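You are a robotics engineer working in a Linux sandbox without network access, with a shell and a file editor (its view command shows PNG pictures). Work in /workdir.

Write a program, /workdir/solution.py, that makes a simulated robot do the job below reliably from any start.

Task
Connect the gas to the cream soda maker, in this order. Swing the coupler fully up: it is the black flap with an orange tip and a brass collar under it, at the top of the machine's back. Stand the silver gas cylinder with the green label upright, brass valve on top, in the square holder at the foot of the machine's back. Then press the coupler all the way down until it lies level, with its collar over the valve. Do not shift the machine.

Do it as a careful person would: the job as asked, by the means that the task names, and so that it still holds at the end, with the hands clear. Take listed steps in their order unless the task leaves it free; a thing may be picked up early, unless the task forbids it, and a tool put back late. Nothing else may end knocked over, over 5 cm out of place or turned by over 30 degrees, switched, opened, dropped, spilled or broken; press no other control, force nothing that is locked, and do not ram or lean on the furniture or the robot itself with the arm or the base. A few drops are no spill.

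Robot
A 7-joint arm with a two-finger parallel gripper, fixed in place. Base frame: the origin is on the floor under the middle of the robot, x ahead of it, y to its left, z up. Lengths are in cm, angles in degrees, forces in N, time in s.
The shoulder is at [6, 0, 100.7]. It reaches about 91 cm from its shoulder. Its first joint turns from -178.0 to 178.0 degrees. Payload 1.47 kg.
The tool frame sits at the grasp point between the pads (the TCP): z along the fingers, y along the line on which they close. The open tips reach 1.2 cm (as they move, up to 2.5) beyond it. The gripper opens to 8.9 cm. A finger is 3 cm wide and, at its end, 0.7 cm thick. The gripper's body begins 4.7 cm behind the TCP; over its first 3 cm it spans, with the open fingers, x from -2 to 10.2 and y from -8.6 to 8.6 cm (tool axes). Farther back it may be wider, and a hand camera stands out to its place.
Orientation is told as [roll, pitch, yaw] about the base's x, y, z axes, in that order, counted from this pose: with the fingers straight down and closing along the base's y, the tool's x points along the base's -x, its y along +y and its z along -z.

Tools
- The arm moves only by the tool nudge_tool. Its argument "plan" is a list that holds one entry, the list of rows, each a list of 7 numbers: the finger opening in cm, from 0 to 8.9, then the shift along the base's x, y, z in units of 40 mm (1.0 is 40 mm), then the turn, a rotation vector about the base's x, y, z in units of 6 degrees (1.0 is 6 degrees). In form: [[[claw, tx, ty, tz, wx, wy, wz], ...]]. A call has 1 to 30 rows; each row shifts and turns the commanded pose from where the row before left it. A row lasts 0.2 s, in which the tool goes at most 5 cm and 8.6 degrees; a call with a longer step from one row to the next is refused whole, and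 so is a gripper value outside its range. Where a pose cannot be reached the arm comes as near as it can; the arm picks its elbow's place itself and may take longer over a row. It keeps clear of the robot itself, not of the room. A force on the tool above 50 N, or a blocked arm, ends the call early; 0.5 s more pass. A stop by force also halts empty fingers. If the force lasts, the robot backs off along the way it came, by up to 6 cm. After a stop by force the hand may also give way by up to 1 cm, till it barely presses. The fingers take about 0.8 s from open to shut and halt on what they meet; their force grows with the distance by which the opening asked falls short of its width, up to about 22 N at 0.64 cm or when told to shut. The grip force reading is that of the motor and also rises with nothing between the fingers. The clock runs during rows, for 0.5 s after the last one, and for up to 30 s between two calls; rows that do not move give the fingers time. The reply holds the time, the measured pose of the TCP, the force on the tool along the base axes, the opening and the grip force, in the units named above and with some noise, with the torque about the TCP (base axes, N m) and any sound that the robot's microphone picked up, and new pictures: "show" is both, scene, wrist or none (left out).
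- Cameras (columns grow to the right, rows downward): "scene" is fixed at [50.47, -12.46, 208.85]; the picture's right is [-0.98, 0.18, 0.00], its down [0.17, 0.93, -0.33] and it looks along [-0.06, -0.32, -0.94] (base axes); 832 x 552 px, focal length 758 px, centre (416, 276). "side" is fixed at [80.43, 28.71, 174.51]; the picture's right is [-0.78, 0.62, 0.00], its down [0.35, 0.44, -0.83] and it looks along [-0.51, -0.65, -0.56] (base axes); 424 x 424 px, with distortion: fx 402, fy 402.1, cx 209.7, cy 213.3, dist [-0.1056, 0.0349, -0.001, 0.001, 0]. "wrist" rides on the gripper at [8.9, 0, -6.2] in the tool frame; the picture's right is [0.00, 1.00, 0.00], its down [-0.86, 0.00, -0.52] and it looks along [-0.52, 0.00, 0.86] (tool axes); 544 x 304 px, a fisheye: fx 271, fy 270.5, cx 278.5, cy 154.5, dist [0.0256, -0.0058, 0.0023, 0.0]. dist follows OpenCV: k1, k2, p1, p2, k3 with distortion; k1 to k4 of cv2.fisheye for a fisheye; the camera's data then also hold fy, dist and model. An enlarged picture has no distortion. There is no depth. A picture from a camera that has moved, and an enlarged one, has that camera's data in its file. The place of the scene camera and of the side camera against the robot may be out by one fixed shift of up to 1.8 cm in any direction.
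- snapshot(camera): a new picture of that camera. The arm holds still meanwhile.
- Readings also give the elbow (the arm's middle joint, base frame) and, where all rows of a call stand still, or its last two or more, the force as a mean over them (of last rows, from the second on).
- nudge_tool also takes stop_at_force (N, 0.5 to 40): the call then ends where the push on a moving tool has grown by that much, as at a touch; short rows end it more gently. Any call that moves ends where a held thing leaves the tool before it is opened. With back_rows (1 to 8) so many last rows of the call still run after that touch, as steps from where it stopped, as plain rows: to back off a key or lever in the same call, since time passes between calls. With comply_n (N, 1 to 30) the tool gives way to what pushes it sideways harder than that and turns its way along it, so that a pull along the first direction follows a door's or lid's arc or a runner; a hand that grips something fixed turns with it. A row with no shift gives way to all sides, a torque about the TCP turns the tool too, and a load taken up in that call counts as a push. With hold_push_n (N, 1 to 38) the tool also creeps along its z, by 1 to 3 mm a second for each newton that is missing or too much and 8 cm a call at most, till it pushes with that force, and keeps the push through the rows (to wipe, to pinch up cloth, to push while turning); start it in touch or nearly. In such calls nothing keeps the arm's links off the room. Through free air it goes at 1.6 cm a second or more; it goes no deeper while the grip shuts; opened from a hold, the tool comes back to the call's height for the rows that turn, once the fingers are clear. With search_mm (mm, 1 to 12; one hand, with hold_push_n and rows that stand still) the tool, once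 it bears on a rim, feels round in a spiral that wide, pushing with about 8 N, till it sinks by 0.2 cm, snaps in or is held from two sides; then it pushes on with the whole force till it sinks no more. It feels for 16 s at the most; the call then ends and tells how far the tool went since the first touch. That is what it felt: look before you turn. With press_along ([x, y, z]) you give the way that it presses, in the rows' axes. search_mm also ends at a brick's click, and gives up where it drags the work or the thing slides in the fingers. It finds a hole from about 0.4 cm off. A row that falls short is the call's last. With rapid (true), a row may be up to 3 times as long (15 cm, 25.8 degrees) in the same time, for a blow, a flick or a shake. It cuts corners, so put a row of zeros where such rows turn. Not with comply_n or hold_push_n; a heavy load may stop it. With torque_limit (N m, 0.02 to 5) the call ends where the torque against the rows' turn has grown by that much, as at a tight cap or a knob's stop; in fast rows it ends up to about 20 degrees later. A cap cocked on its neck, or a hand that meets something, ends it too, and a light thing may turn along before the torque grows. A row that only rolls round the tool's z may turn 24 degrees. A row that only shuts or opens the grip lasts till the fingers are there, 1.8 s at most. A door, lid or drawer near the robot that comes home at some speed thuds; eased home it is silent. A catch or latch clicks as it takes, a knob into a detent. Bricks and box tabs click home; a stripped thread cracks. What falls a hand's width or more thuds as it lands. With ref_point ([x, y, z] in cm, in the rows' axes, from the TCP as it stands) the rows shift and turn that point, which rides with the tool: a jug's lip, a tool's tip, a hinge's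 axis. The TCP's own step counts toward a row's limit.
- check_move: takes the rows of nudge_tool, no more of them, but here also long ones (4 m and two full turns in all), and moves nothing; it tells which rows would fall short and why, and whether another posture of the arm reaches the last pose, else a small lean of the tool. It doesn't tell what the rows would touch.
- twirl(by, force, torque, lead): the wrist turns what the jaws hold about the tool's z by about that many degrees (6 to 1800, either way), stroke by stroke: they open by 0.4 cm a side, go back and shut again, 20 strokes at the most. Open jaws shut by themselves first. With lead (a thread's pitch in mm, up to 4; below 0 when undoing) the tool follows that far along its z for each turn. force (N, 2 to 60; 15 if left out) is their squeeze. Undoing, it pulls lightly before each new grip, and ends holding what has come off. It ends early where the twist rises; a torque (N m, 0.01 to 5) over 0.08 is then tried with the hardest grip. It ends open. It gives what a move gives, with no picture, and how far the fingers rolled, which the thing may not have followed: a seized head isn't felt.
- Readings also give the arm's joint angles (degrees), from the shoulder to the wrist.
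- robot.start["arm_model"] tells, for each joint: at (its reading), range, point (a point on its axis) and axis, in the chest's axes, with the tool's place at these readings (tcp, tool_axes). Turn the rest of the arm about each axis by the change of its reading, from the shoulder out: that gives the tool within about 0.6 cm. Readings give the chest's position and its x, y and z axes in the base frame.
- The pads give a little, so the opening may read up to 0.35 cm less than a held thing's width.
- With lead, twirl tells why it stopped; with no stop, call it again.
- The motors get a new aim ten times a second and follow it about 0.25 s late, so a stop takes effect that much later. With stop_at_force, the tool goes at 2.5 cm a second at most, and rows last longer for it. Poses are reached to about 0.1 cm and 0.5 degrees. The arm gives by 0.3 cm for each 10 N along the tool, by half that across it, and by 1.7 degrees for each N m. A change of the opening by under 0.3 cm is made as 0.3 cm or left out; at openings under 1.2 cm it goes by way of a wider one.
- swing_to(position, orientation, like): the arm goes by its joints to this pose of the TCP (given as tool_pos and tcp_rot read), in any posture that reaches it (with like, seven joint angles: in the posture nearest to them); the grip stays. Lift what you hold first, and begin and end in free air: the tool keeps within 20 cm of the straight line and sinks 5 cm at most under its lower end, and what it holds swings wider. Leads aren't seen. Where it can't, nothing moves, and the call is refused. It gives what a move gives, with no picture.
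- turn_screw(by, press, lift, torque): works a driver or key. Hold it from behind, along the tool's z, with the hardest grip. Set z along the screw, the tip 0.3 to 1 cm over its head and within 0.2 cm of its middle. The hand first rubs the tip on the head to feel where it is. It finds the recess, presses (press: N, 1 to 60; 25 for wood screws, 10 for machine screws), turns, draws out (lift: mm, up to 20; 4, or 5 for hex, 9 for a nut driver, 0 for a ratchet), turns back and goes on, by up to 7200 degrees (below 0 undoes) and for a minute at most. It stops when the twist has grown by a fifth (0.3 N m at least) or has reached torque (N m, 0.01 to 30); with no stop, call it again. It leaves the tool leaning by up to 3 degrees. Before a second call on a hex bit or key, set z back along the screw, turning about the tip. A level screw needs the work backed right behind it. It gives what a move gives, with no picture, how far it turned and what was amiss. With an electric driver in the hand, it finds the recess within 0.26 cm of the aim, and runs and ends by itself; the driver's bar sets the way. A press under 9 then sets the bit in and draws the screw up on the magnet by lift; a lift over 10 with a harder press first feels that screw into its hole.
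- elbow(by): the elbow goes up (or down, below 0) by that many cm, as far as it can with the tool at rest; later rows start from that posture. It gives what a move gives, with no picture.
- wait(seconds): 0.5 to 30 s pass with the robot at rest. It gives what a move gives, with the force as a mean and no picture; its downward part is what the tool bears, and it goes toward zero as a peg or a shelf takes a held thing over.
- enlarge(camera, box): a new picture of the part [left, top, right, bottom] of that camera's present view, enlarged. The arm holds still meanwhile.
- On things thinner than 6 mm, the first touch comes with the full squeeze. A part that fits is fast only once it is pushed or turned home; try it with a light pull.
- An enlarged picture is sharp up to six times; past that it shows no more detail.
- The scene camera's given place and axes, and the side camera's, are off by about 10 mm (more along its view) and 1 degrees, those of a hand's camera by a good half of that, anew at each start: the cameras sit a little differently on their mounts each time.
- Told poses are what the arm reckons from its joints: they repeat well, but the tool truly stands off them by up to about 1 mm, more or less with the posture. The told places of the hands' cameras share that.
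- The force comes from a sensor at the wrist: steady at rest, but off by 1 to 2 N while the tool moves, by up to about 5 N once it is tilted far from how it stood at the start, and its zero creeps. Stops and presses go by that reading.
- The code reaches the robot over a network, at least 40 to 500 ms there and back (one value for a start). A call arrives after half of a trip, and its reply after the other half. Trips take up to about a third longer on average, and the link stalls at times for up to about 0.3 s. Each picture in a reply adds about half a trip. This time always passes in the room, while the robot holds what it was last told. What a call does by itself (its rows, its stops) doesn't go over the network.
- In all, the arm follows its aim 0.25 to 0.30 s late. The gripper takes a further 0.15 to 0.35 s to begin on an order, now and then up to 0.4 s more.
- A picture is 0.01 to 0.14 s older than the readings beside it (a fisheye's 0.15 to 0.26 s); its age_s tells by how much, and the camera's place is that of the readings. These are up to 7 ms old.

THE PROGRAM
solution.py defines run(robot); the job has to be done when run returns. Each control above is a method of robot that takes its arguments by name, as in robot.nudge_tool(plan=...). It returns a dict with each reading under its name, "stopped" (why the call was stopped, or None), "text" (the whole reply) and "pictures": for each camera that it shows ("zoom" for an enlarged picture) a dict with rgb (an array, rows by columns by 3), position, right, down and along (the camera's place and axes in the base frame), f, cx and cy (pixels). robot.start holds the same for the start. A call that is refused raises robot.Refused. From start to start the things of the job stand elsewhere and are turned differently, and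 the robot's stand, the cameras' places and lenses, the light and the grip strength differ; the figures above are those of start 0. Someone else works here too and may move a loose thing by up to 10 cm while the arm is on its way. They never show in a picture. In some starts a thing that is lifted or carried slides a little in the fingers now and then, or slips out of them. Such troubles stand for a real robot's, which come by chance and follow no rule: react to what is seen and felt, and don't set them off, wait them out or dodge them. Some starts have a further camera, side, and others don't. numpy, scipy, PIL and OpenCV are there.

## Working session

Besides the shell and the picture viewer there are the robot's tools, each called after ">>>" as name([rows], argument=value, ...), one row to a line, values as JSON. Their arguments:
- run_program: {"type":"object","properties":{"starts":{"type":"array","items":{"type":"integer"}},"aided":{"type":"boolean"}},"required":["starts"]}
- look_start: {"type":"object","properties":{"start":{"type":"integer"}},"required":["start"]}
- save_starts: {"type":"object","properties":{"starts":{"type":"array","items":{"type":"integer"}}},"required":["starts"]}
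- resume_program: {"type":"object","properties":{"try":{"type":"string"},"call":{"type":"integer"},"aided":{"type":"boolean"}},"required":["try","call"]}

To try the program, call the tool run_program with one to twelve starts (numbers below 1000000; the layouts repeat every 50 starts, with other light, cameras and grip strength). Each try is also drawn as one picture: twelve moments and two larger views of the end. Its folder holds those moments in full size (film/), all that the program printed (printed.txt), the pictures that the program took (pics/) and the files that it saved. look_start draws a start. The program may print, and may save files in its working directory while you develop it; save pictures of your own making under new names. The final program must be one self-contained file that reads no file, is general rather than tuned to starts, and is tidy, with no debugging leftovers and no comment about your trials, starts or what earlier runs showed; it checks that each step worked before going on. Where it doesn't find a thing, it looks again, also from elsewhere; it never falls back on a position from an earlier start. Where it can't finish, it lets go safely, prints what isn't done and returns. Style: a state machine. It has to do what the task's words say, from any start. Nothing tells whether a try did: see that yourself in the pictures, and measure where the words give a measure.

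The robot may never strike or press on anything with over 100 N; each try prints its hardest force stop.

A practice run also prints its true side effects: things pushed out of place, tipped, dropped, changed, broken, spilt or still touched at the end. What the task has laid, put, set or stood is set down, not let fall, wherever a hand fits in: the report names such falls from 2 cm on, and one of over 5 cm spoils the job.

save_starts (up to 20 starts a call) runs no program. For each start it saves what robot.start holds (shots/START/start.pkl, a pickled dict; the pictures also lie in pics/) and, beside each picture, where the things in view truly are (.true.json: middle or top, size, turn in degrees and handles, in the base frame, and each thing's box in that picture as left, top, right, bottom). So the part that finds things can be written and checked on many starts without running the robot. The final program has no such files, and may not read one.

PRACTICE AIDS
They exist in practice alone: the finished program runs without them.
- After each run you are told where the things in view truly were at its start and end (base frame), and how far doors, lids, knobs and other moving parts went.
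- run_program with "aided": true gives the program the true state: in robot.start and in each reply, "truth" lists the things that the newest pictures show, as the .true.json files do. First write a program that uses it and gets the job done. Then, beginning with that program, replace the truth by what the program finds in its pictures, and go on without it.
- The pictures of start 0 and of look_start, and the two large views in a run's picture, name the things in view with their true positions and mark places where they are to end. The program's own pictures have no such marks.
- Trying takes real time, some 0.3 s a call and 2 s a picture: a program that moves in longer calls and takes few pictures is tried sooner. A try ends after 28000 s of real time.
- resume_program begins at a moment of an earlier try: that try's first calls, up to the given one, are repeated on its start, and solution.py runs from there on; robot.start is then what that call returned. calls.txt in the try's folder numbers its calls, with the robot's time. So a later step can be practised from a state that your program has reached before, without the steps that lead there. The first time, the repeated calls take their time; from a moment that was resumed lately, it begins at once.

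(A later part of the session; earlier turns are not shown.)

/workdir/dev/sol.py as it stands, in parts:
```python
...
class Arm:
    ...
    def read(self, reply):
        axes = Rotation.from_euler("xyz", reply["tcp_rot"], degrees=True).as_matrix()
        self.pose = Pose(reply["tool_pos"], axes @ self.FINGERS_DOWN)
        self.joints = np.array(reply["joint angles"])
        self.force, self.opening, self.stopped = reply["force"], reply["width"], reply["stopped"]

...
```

>>> run_program(starts=[234,185,180], aided=true)

```text
start 234: the program ran to its end; ended at 296 s after 171 calls; force stops 0; side effects: none; picture: runs/041_start234/film.png
truly, at the start (base frame, cm): gas cylinder coupler middle [25.9, -69.0, 124.2], turned to -3.0 degrees (shut -3.0, open 110.0); spare gas cylinder middle [2.2, -48.0, 105.0], turned -18.0 degrees; gas cylinder bay top [26.7, -68.8, 92.0], turned -70.0 degrees
truly, at the end (base frame, cm): gas cylinder coupler middle [26.0, -69.0, 124.4], turned to -0.6 degrees (shut -3.0, open 110.0); spare gas cylinder middle [26.8, -68.9, 107.0], turned 19.0 degrees; soda maker gas button middle [15.0, -73.0, 125.4], slid to -0.0 (shut 0.0, open 0.4); soda maker clamp middle [14.4, -73.2, 117.6], slid to 0.05 (shut 0.0, open 3.8); soda maker middle [20.2, -71.1, 107.5], turned -70.0 degrees
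truly, parts that move: gas cylinder coupler turns from -3 (shut) to 110 (open) degrees: -3 at the start, -3 to 110 on the way, -0.6 at the end; soda maker gas button slides from 0 (shut) to 4 (open) mm: -0 at the start, -0 to -0 on the way, -0 at the end; soda maker clamp slides from 0 (shut) to 38 (open) mm: 0.2 at the start, 0.2 to 0.5 on the way, 0.5 at the end; baking chest top drawer slides from 0 (shut) to 406 (open) mm: 0 at the start, 0 to 0 on the way, 0 at the end
Setback in CARRY: the hand was held up (stopped in row 5: the held thing left the tool; the commanded pose is now the measured one)
Setback in CARRY: the hand does not bear the cylinder's weight
Done: the gas is connected; the machine is 0.0 cm from where it was.
locate survey assess lift_coupler assess pick_up recover assess pick_up carry recover assess pick_up carry cross_rim set_in assess press_coupler assess finish

start 185: the program ran to its end; ended at 214 s after 131 calls; force stops 0; side effects: none; picture: runs/041_start185/film.png
truly, at the start (base frame, cm): gas cylinder coupler middle [69.0, -4.1, 124.2], turned to -3.0 degrees (shut -3.0, open 110.0); spare gas cylinder middle [47.2, -30.1, 105.0], turned 164.0 degrees; gas cylinder bay top [68.8, -3.3, 92.0], turned 20.0 degrees; notebook middle [46.5, 28.5, 90.6], turned -176.0 degrees
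truly, at the end (base frame, cm): gas cylinder coupler middle [69.0, -4.0, 124.4], turned to -0.6 degrees (shut -3.0, open 110.0); spare gas cylinder middle [68.7, -3.4, 107.0], turned -172.0 degrees; soda maker gas button middle [73.0, -15.0, 125.4], slid to -0.0 (shut 0.0, open 0.4); soda maker clamp middle [73.2, -15.6, 117.6], slid to 0.04 (shut 0.0, open 3.8); soda maker middle [71.1, -9.8, 107.5], turned 20.0 degrees
truly, parts that move: gas cylinder coupler turns from -3 (shut) to 110 (open) degrees: -3 at the start, -3 to 110 on the way, -0.6 at the end; soda maker gas button slides from 0 (shut) to 4 (open) mm: -0 at the start, -0 to -0 on the way, -0 at the end; soda maker clamp slides from 0 (shut) to 38 (open) mm: 0.2 at the start, 0.2 to 0.4 on the way, 0.4 at the end; baking chest top drawer slides from 0 (shut) to 406 (open) mm: 0 at the start, 0 to 0 on the way, 0 at the end
Setback in CARRY: the hand does not bear the cylinder's weight
Done: the gas is connected; the machine is 0.0 cm from where it was.
locate survey assess lift_coupler assess pick_up recover assess pick_up carry cross_rim set_in assess press_coupler assess finish

start 180: the program ran to its end; ended at 363 s after 230 calls; force stops 0; side effects: none; picture: runs/041_start180/film.png
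truly, at the start (base frame, cm): gas cylinder coupler middle [44.6, 45.9, 124.2], turned to -3.0 degrees (shut -3.0, open 110.0); spare gas cylinder middle [45.5, 14.4, 105.0], turned -60.0 degrees; gas cylinder bay top [43.9, 46.3, 92.0], turned 65.0 degrees; soda maker gas button middle [55.2, 41.0, 125.4], slid to -0.0 (shut 0.0, open 0.4); soda maker clamp middle [55.8, 40.7, 117.7], slid to 0.02 (shut 0.0, open 3.8)
truly, at the end (base frame, cm): gas cylinder coupler middle [44.6, 46.0, 124.4], turned to -0.6 degrees (shut -3.0, open 110.0); spare gas cylinder middle [43.7, 46.3, 107.0], turned -100.0 degrees; gas cylinder bay top [43.9, 46.3, 92.0], turned 65.0 degrees; soda maker gas button middle [55.2, 41.1, 125.4], slid to -0.0 (shut 0.0, open 0.4); soda maker clamp middle [55.8, 40.8, 117.6], slid to 0.05 (shut 0.0, open 3.8); soda maker middle [50.2, 43.4, 107.5], turned 65.0 degrees
truly, parts that move: gas cylinder coupler turns from -3 (shut) to 110 (open) degrees: -3 at the start, -3 to 110 on the way, -0.6 at the end; soda maker gas button slides from 0 (shut) to 4 (open) mm: -0 at the start, -0 to -0 on the way, -0 at the end; soda maker clamp slides from 0 (shut) to 38 (open) mm: 0.2 at the start, 0.2 to 0.5 on the way, 0.5 at the end; baking chest top drawer slides from 0 (shut) to 406 (open) mm: 0 at the start, 0 to 0 on the way, 0 at the end
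HOOK dropped topple
Setback in CARRY: test drop
Setback in STAND_UP: the hand was held up (stopped in row 8: the held thing left the tool; the commanded pose is now the measured one)
Setback in STAND_UP: a swing ended early (the held thing left the tool; the commanded pose is now the measured one)
Done: the gas is connected; the machine is 0.0 cm from where it was.
locate survey assess lift_coupler assess pick_up recover assess stand_up recover assess look_around assess stand_up recover assess stand_up assess pick_up carry cross_rim set_in assess press_coupler assess finish
```

```bash
cd /workdir/dev; cp final_040.py ../solution.py; md5sum ../solution.py; python -c "
s=open('sol.py').read().rstrip()+'\n'; print(s==open('../solution.py').read())"; tail -4 ../solution.py
```

```text
f96825b7802626abd95125b5a457e1d0  ../solution.py
True


def run(robot):
    Job(robot).run()
```

>>> run_program(starts=[40,41,42,43,44,45,46,47,48,49])

```text
start 40: the program ran to its end; ended at 213 s after 112 calls; force stops 0; side effects: none; picture: runs/042_start40/film.png
truly, at the start (base frame, cm): gas cylinder coupler middle [65.8, 24.7, 124.2], turned to -3.0 degrees (shut -3.0, open 110.0); spare gas cylinder middle [62.4, -1.1, 105.0], turned -149.0 degrees; gas cylinder bay top [65.1, 25.0, 92.0], turned 65.0 degrees; notebook middle [26.9, 31.8, 90.6], turned -131.0 degrees
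truly, at the end (base frame, cm): gas cylinder coupler middle [65.8, 24.7, 124.4], turned to -0.6 degrees (shut -3.0, open 110.0); spare gas cylinder middle [64.9, 25.2, 107.0], turned -129.0 degrees; soda maker gas button middle [76.4, 19.8, 125.4], slid to -0.0 (shut 0.0, open 0.4); soda maker clamp middle [77.0, 19.5, 117.6], slid to 0.05 (shut 0.0, open 3.8); soda maker middle [71.4, 22.1, 107.5], turned 65.0 degrees
truly, parts that move: gas cylinder coupler turns from -3 (shut) to 110 (open) degrees: -3 at the start, -3 to 110 on the way, -0.6 at the end; soda maker gas button slides from 0 (shut) to 4 (open) mm: -0 at the start, -0 to -0 on the way, -0 at the end; soda maker clamp slides from 0 (shut) to 38 (open) mm: 0.2 at the start, 0.2 to 0.5 on the way, 0.5 at the end
Done: the gas is connected; the machine is 0.0 cm from where it was.

start 41: the program ran to its end; ended at 210 s after 133 calls; force stops 0; side effects: none; picture: runs/042_start41/film.png
truly, at the start (base frame, cm): gas cylinder coupler middle [44.6, 45.9, 124.2], turned to -3.0 degrees (shut -3.0, open 110.0); spare gas cylinder middle [57.9, 14.9, 105.0], turned -74.0 degrees; gas cylinder bay top [43.9, 46.3, 92.0], turned 65.0 degrees; soda maker gas button middle [55.2, 41.0, 125.4], slid to -0.0 (shut 0.0, open 0.4); soda maker clamp middle [55.8, 40.7, 117.7], slid to 0.02 (shut 0.0, open 3.8)
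truly, at the end (base frame, cm): gas cylinder coupler middle [44.6, 45.9, 124.4], turned to -0.6 degrees (shut -3.0, open 110.0); spare gas cylinder middle [43.7, 46.3, 107.0], turned -35.0 degrees; gas cylinder bay top [43.9, 46.3, 92.0], turned 65.0 degrees; soda maker gas button middle [55.2, 41.0, 125.4], slid to -0.0 (shut 0.0, open 0.4); soda maker clamp middle [55.8, 40.7, 117.6], slid to 0.05 (shut 0.0, open 3.8); soda maker middle [50.2, 43.3, 107.5], turned 65.0 degrees
truly, parts that move: gas cylinder coupler turns from -3 (shut) to 110 (open) degrees: -3 at the start, -3 to 110 on the way, -0.6 at the end; soda maker gas button slides from 0 (shut) to 4 (open) mm: -0 at the start, -0 to -0 on the way, -0 at the end; soda maker clamp slides from 0 (shut) to 38 (open) mm: 0.2 at the start, 0.2 to 0.5 on the way, 0.5 at the end
Setback in CARRY: the arm cannot go on from this posture
Done: the gas is connected; the machine is 0.0 cm from where it was.

start 42: the program ran to its end; ended at 190 s after 118 calls; force stops 0; side effects: none; picture: runs/042_start42/film.png
truly, at the start (base frame, cm): gas cylinder coupler middle [60.1, -30.5, 124.2], turned to -3.0 degrees (shut -3.0, open 110.0); spare gas cylinder middle [38.0, -31.3, 105.0], turned -135.0 degrees; gas cylinder bay top [60.4, -29.8, 92.0], turned -25.0 degrees
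truly, at the end (base frame, cm): gas cylinder coupler middle [60.1, -30.4, 124.4], turned to -0.6 degrees (shut -3.0, open 110.0); spare gas cylinder middle [60.6, -29.5, 107.0], turned -122.0 degrees; soda maker gas button middle [55.2, -41.0, 125.4], slid to -0.0 (shut 0.0, open 0.4); soda maker clamp middle [54.9, -41.6, 117.6], slid to 0.04 (shut 0.0, open 3.8); soda maker middle [57.5, -36.0, 107.5], turned -25.0 degrees
truly, parts that move: gas cylinder coupler turns from -3 (shut) to 110 (open) degrees: -3 at the start, -3 to 110 on the way, -0.6 at the end; soda maker gas button slides from 0 (shut) to 4 (open) mm: -0 at the start, -0 to -0 on the way, -0 at the end; soda maker clamp slides from 0 (shut) to 38 (open) mm: 0.2 at the start, 0.2 to 0.4 on the way, 0.4 at the end
Setback in PICK_UP: the hand does not bear the cylinder's weight
Done: the gas is connected; the machine is 0.0 cm from where it was.

start 43: the program ran to its end; ended at 168 s after 105 calls; force stops 0; side effects: none; picture: runs/042_start43/film.png
truly, at the start (base frame, cm): gas cylinder coupler middle [30.5, 60.1, 124.2], turned to -3.0 degrees (shut -3.0, open 110.0); spare gas cylinder middle [28.1, 32.2, 105.0], turned 51.0 degrees
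truly, at the end (base frame, cm): gas cylinder coupler middle [30.4, 60.1, 124.4], turned to -0.6 degrees (shut -3.0, open 110.0); spare gas cylinder middle [29.8, 60.3, 107.0], turned 89.0 degrees; soda maker gas button middle [41.0, 55.2, 125.4], slid to -0.0 (shut 0.0, open 0.4); soda maker clamp middle [41.6, 54.9, 117.6], slid to 0.05 (shut 0.0, open 3.8); soda maker middle [36.0, 57.5, 107.5], turned 65.0 degrees
truly, parts that move: gas cylinder coupler turns from -3 (shut) to 110 (open) degrees: -3 at the start, -3 to 110 on the way, -0.6 at the end; soda maker gas button slides from 0 (shut) to 4 (open) mm: -0 at the start, -0 to -0 on the way, -0 at the end; soda maker clamp slides from 0 (shut) to 38 (open) mm: 0.2 at the start, 0.2 to 0.5 on the way, 0.5 at the end
Done: the gas is connected; the machine is 0.0 cm from where it was.

start 44: the program ran to its end; ended at 226 s after 136 calls; force stops 0; side effects: none; picture: runs/042_start44/film.png
truly, at the start (base frame, cm): gas cylinder coupler middle [58.8, 31.8, 124.2], turned to -3.0 degrees (shut -3.0, open 110.0); spare gas cylinder middle [67.0, -3.9, 105.0], turned -124.0 degrees; gas cylinder bay top [58.1, 32.1, 92.0], turned 65.0 degrees; soda maker gas button middle [69.3, 26.9, 125.4], slid to -0.0 (shut 0.0, open 0.4); soda maker clamp middle [69.9, 26.6, 117.7], slid to 0.02 (shut 0.0, open 3.8); soda maker middle [64.3, 29.2, 107.5], turned 65.0 degrees
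truly, at the end (base frame, cm): gas cylinder coupler middle [58.7, 31.8, 124.4], turned to -0.6 degrees (shut -3.0, open 110.0); spare gas cylinder middle [58.1, 32.0, 107.0], turned -111.0 degrees; soda maker gas button middle [69.3, 26.9, 125.4], slid to -0.0 (shut 0.0, open 0.4); soda maker clamp middle [69.9, 26.6, 117.6], slid to 0.04 (shut 0.0, open 3.8); soda maker middle [64.3, 29.2, 107.5], turned 65.0 degrees
truly, parts that move: gas cylinder coupler turns from -3 (shut) to 110 (open) degrees: -3 at the start, -3 to 110 on the way, -0.6 at the end; soda maker gas button slides from 0 (shut) to 4 (open) mm: -0 at the start, -0 to -0 on the way, -0 at the end; soda maker clamp slides from 0 (shut) to 38 (open) mm: 0.2 at the start, 0.2 to 0.4 on the way, 0.4 at the end
Setback in PICK_UP: the hand does not bear the cylinder's weight
Done: the gas is connected; the machine is 0.0 cm from where it was.

start 45: the program ran to its end; ended at 188 s after 124 calls; force stops 0; side effects: none; picture: runs/042_start45/film.png
truly, at the start (base frame, cm): gas cylinder coupler middle [29.1, 64.0, 124.2], turned to -3.0 degrees (shut -3.0, open 110.0); spare gas cylinder middle [56.0, 55.0, 105.0], turned 69.0 degrees; gas cylinder bay top [28.3, 63.8, 92.0], turned 110.0 degrees
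truly, at the end (base frame, cm): gas cylinder coupler middle [29.0, 64.0, 124.4], turned to -0.6 degrees (shut -3.0, open 110.0); spare gas cylinder middle [28.3, 63.8, 107.0], turned 68.0 degrees; soda maker gas button middle [40.0, 68.0, 125.4], slid to -0.0 (shut 0.0, open 0.4); soda maker clamp middle [40.6, 68.2, 117.6], slid to 0.05 (shut 0.0, open 3.8); soda maker middle [34.8, 66.1, 107.5], turned 110.0 degrees
truly, parts that move: gas cylinder coupler turns from -3 (shut) to 110 (open) degrees: -3 at the start, -3 to 110 on the way, -0.6 at the end; soda maker gas button slides from 0 (shut) to 4 (open) mm: -0 at the start, -0 to -0 on the way, -0 at the end; soda maker clamp slides from 0 (shut) to 38 (open) mm: 0.2 at the start, 0.2 to 0.5 on the way, 0.5 at the end
Done: the gas is connected; the machine is 0.0 cm from where it was.

start 46: the program ran to its end; ended at 339 s after 170 calls; force stops 0; side effects: none; picture: runs/042_start46/film.png
truly, at the start (base frame, cm): gas cylinder coupler middle [51.7, 38.9, 124.2], turned to -3.0 degrees (shut -3.0, open 110.0); spare gas cylinder middle [54.5, 0.8, 105.0], turned -146.0 degrees; gas cylinder bay top [51.0, 39.2, 92.0], turned 65.0 degrees; soda maker gas button middle [62.2, 33.9, 125.4], slid to -0.0 (shut 0.0, open 0.4)
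truly, at the end (base frame, cm): gas cylinder coupler middle [51.6, 38.9, 124.4], turned to -0.6 degrees (shut -3.0, open 110.0); spare gas cylinder middle [50.9, 39.2, 107.0], turned -106.0 degrees; gas cylinder bay top [51.0, 39.2, 92.0], turned 65.0 degrees; soda maker gas button middle [62.2, 33.9, 125.4], slid to -0.0 (shut 0.0, open 0.4); soda maker clamp middle [62.9, 33.6, 117.6], slid to 0.05 (shut 0.0, open 3.8); soda maker middle [57.2, 36.3, 107.5], turned 65.0 degrees
truly, parts that move: gas cylinder coupler turns from -3 (shut) to 110 (open) degrees: -3 at the start, -3 to 110 on the way, -0.6 at the end; soda maker gas button slides from 0 (shut) to 4 (open) mm: -0 at the start, -0 to -0 on the way, -0 at the end; soda maker clamp slides from 0 (shut) to 38 (open) mm: 0.2 at the start, 0.2 to 0.5 on the way, 0.5 at the end
Setback in PICK_UP: the hand does not bear the cylinder's weight
Setback in CARRY: the hand does not bear the cylinder's weight
Setback in PICK_UP: the hand does not bear the cylinder's weight
Done: the gas is connected; the machine is 0.0 cm from where it was.

start 47: the program ran to its end; ended at 216 s after 105 calls; force stops 0; side effects: none; picture: runs/042_start47/film.png
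truly, at the start (base frame, cm): gas cylinder coupler middle [45.9, -51.7, 124.2], turned to -3.0 degrees (shut -3.0, open 110.0); spare gas cylinder middle [14.1, -51.3, 105.0], turned -172.0 degrees; gas cylinder bay top [46.3, -51.0, 92.0], turned -25.0 degrees; notebook middle [53.0, -12.7, 90.6], turned 139.0 degrees
truly, at the end (base frame, cm): gas cylinder coupler middle [46.0, -51.6, 124.4], turned to -0.6 degrees (shut -3.0, open 110.0); spare gas cylinder middle [46.2, -50.9, 107.0], turned -151.0 degrees; gas cylinder bay top [46.3, -51.0, 92.0], turned -25.0 degrees; soda maker gas button middle [41.0, -62.2, 125.4], slid to -0.0 (shut 0.0, open 0.4); soda maker clamp middle [40.7, -62.9, 117.6], slid to 0.05 (shut 0.0, open 3.8); soda maker middle [43.3, -57.2, 107.5], turned -25.0 degrees
truly, parts that move: gas cylinder coupler turns from -3 (shut) to 110 (open) degrees: -3 at the start, -3 to 110 on the way, -0.6 at the end; soda maker gas button slides from 0 (shut) to 4 (open) mm: -0 at the start, -0 to -0 on the way, -0 at the end; soda maker clamp slides from 0 (shut) to 38 (open) mm: 0.2 at the start, 0.2 to 0.5 on the way, 0.5 at the end
Done: the gas is connected; the machine is 0.0 cm from where it was.

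start 48: the program ran to its end; ended at 203 s after 104 calls; force stops 0; side effects: none; picture: runs/042_start48/film.png
truly, at the start (base frame, cm): gas cylinder coupler middle [64.0, 10.9, 124.2], turned to -3.0 degrees (shut -3.0, open 110.0); spare gas cylinder middle [44.0, -15.6, 105.0], turned -107.0 degrees; gas cylinder bay top [63.8, 11.7, 92.0], turned 20.0 degrees; soda maker gas button middle [68.0, 0.0, 125.4], slid to -0.0 (shut 0.0, open 0.4); soda maker clamp middle [68.2, -0.6, 117.7], slid to 0.02 (shut 0.0, open 3.8); soda maker middle [66.1, 5.2, 107.5], turned 20.0 degrees
truly, at the end (base frame, cm): gas cylinder coupler middle [64.0, 11.0, 124.4], turned to -0.6 degrees (shut -3.0, open 110.0); spare gas cylinder middle [63.7, 11.8, 107.0], turned -78.0 degrees; gas cylinder bay top [63.8, 11.7, 92.0], turned 20.0 degrees; soda maker gas button middle [68.0, 0.0, 125.4], slid to -0.0 (shut 0.0, open 0.4); soda maker clamp middle [68.2, -0.6, 117.6], slid to 0.05 (shut 0.0, open 3.8); soda maker middle [66.1, 5.2, 107.5], turned 20.0 degrees
truly, parts that move: gas cylinder coupler turns from -3 (shut) to 110 (open) degrees: -3 at the start, -3 to 110 on the way, -0.6 at the end; soda maker gas button slides from 0 (shut) to 4 (open) mm: -0 at the start, -0 to -0 on the way, -0 at the end; soda maker clamp slides from 0 (shut) to 38 (open) mm: 0.2 at the start, 0.2 to 0.5 on the way, 0.5 at the end
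Done: the gas is connected; the machine is 0.0 cm from where it was.

start 49: the program ran to its end; ended at 196 s after 108 calls; force stops 0; side effects: none; picture: runs/042_start49/film.png
truly, at the start (base frame, cm): gas cylinder coupler middle [45.9, -51.7, 124.2], turned to -3.0 degrees (shut -3.0, open 110.0); spare gas cylinder middle [10.5, -59.3, 105.0], turned 28.0 degrees; gas cylinder bay top [46.3, -51.0, 92.0], turned -25.0 degrees; notebook middle [53.0, -12.7, 90.6], turned 139.0 degrees
truly, at the end (base frame, cm): gas cylinder coupler middle [46.0, -51.6, 124.4], turned to -0.6 degrees (shut -3.0, open 110.0); spare gas cylinder middle [46.3, -50.9, 107.0], turned 58.0 degrees; gas cylinder bay top [46.3, -51.0, 92.0], turned -25.0 degrees; soda maker gas button middle [41.0, -62.2, 125.4], slid to -0.0 (shut 0.0, open 0.4); soda maker clamp middle [40.7, -62.8, 117.6], slid to 0.05 (shut 0.0, open 3.8); soda maker middle [43.3, -57.2, 107.5], turned -25.0 degrees
truly, parts that move: gas cylinder coupler turns from -3 (shut) to 110 (open) degrees: -3 at the start, -3 to 110 on the way, -0.6 at the end; soda maker gas button slides from 0 (shut) to 4 (open) mm: -0 at the start, -0 to -0 on the way, -0 at the end; soda maker clamp slides from 0 (shut) to 38 (open) mm: 0.2 at the start, 0.2 to 0.5 on the way, 0.5 at the end
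Done: the gas is connected; the machine is 0.0 cm from where it was.
```

```bash
cd /workdir/dev; md5sum ../solution.py final_040.py; python - <<'E'
import cv2, numpy as np
tiles=[]
for s in range(40,50):
    im=cv2.imread(f'/workdir/runs/042_start{s}/film.png')
    t=cv2.resize(im[600:],None,fx=0.7,fy=0.7,interpolation=cv2.INTER_AREA)
    cv2.putText(t,str(s),(6,26),cv2.FONT_HERSHEY_SIMPLEX,0.9,(255,255,255),2)
    tiles.append(t)
h=max(t.shape[0] for t in tiles); w=max(t.shape[1] for t in tiles)
S=np.zeros((5*h,2*w,3),np.uint8)
for k,t in enumerate(tiles): S[(k//2)*h:(k//2)*h+t.shape[0],(k%2)*w:(k%2)*w+t.shape[1]]=t
cv2.imwrite('ends_042.png',S); print(S.shape)
E
grep -c Setback /workdir/runs/042_start*/printed.txt
```

```text
f96825b7802626abd95125b5a457e1d0  ../solution.py
f96825b7802626abd95125b5a457e1d0  final_040.py
(1400, 1792, 3)
/workdir/runs/042_start40/printed.txt:0
/workdir/runs/042_start41/printed.txt:1
/workdir/runs/042_start42/printed.txt:1
/workdir/runs/042_start43/printed.txt:0
/workdir/runs/042_start44/printed.txt:1
/workdir/runs/042_start45/printed.txt:0
/workdir/runs/042_start46/printed.txt:3
/workdir/runs/042_start47/printed.txt:0
/workdir/runs/042_start48/printed.txt:0
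/workdir/runs/042_start49/printed.txt:0
```

View /workdir/dev/ends_042.png

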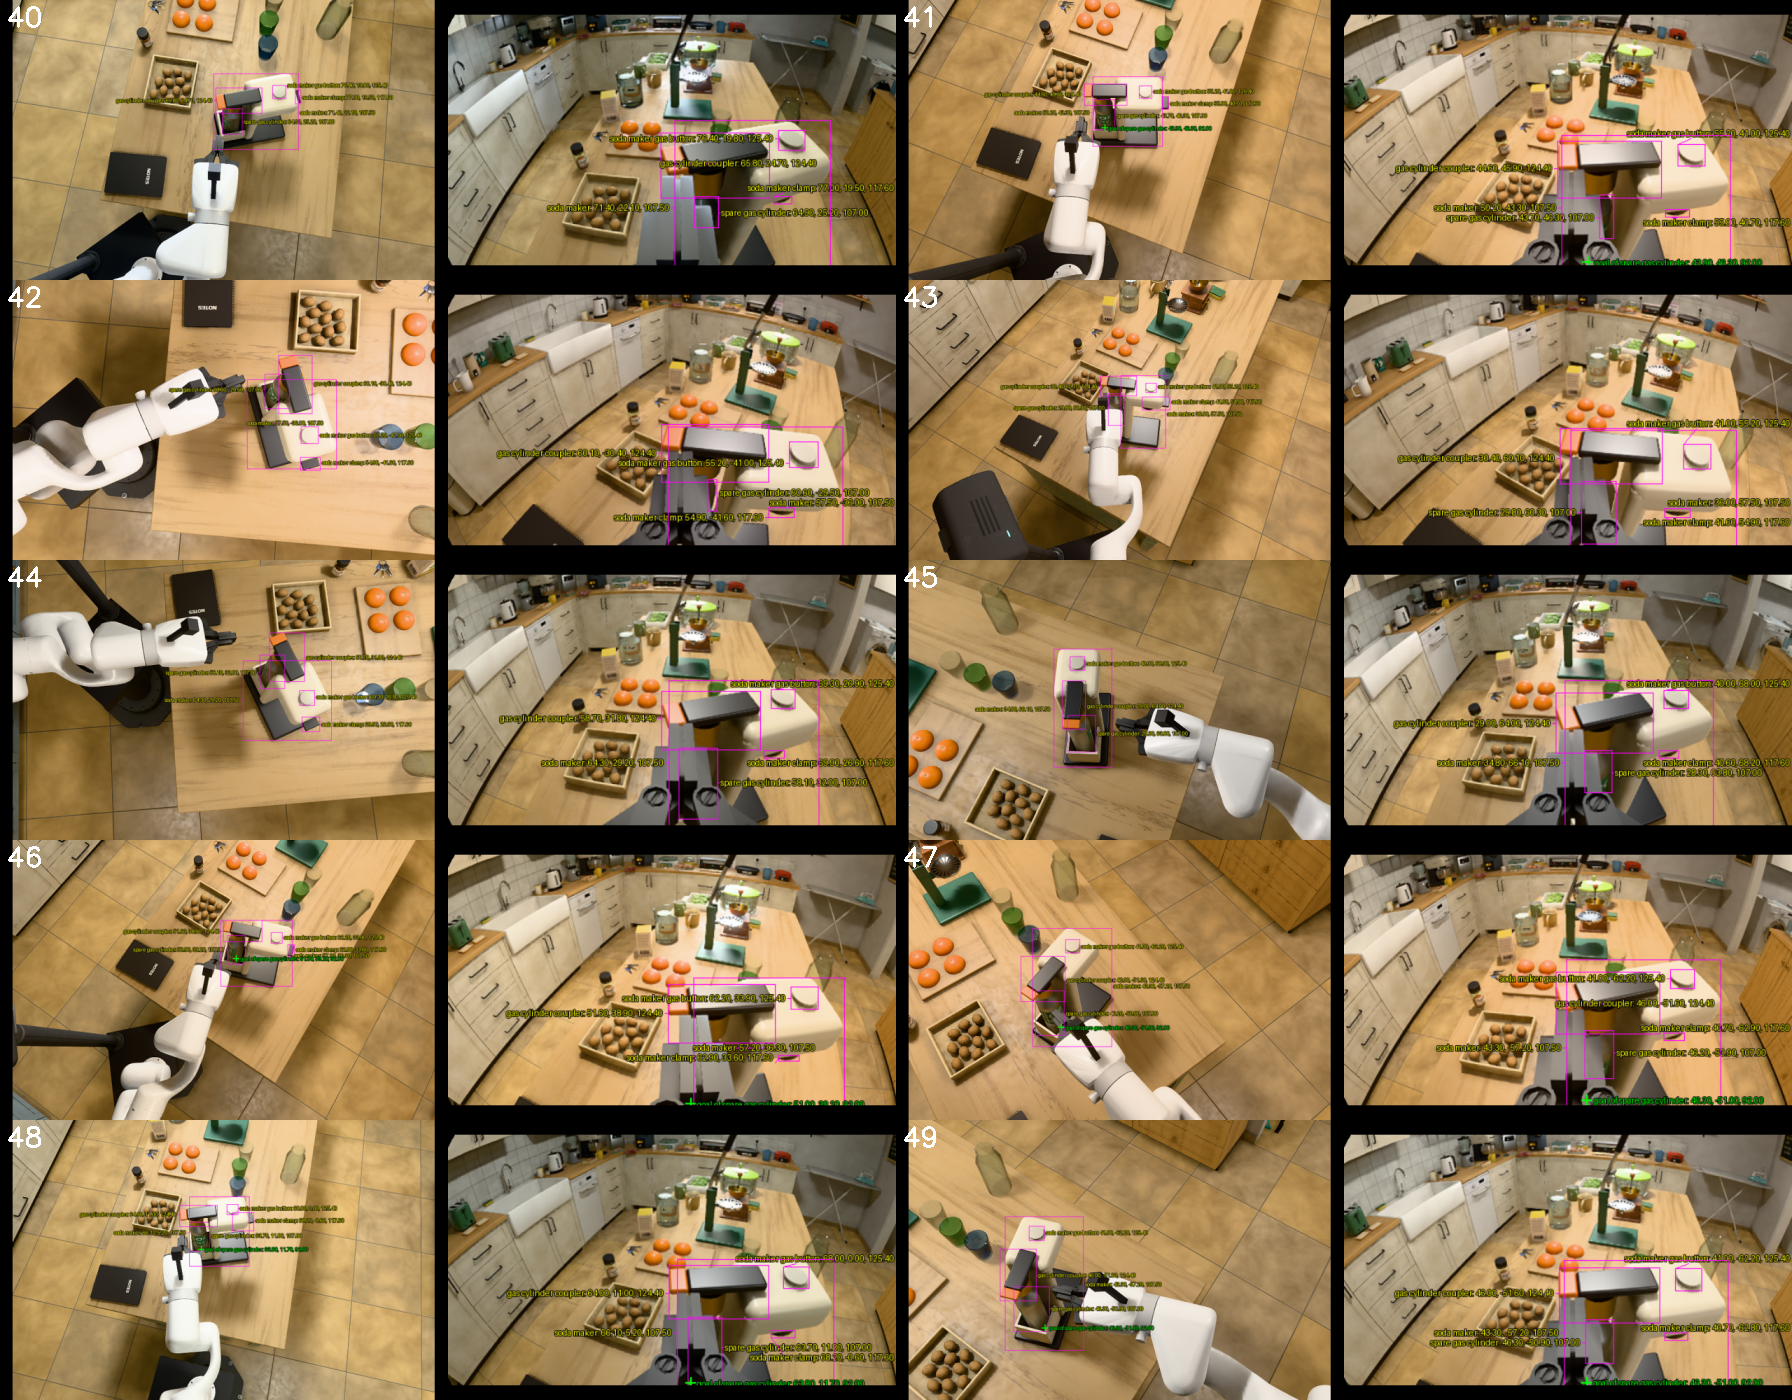

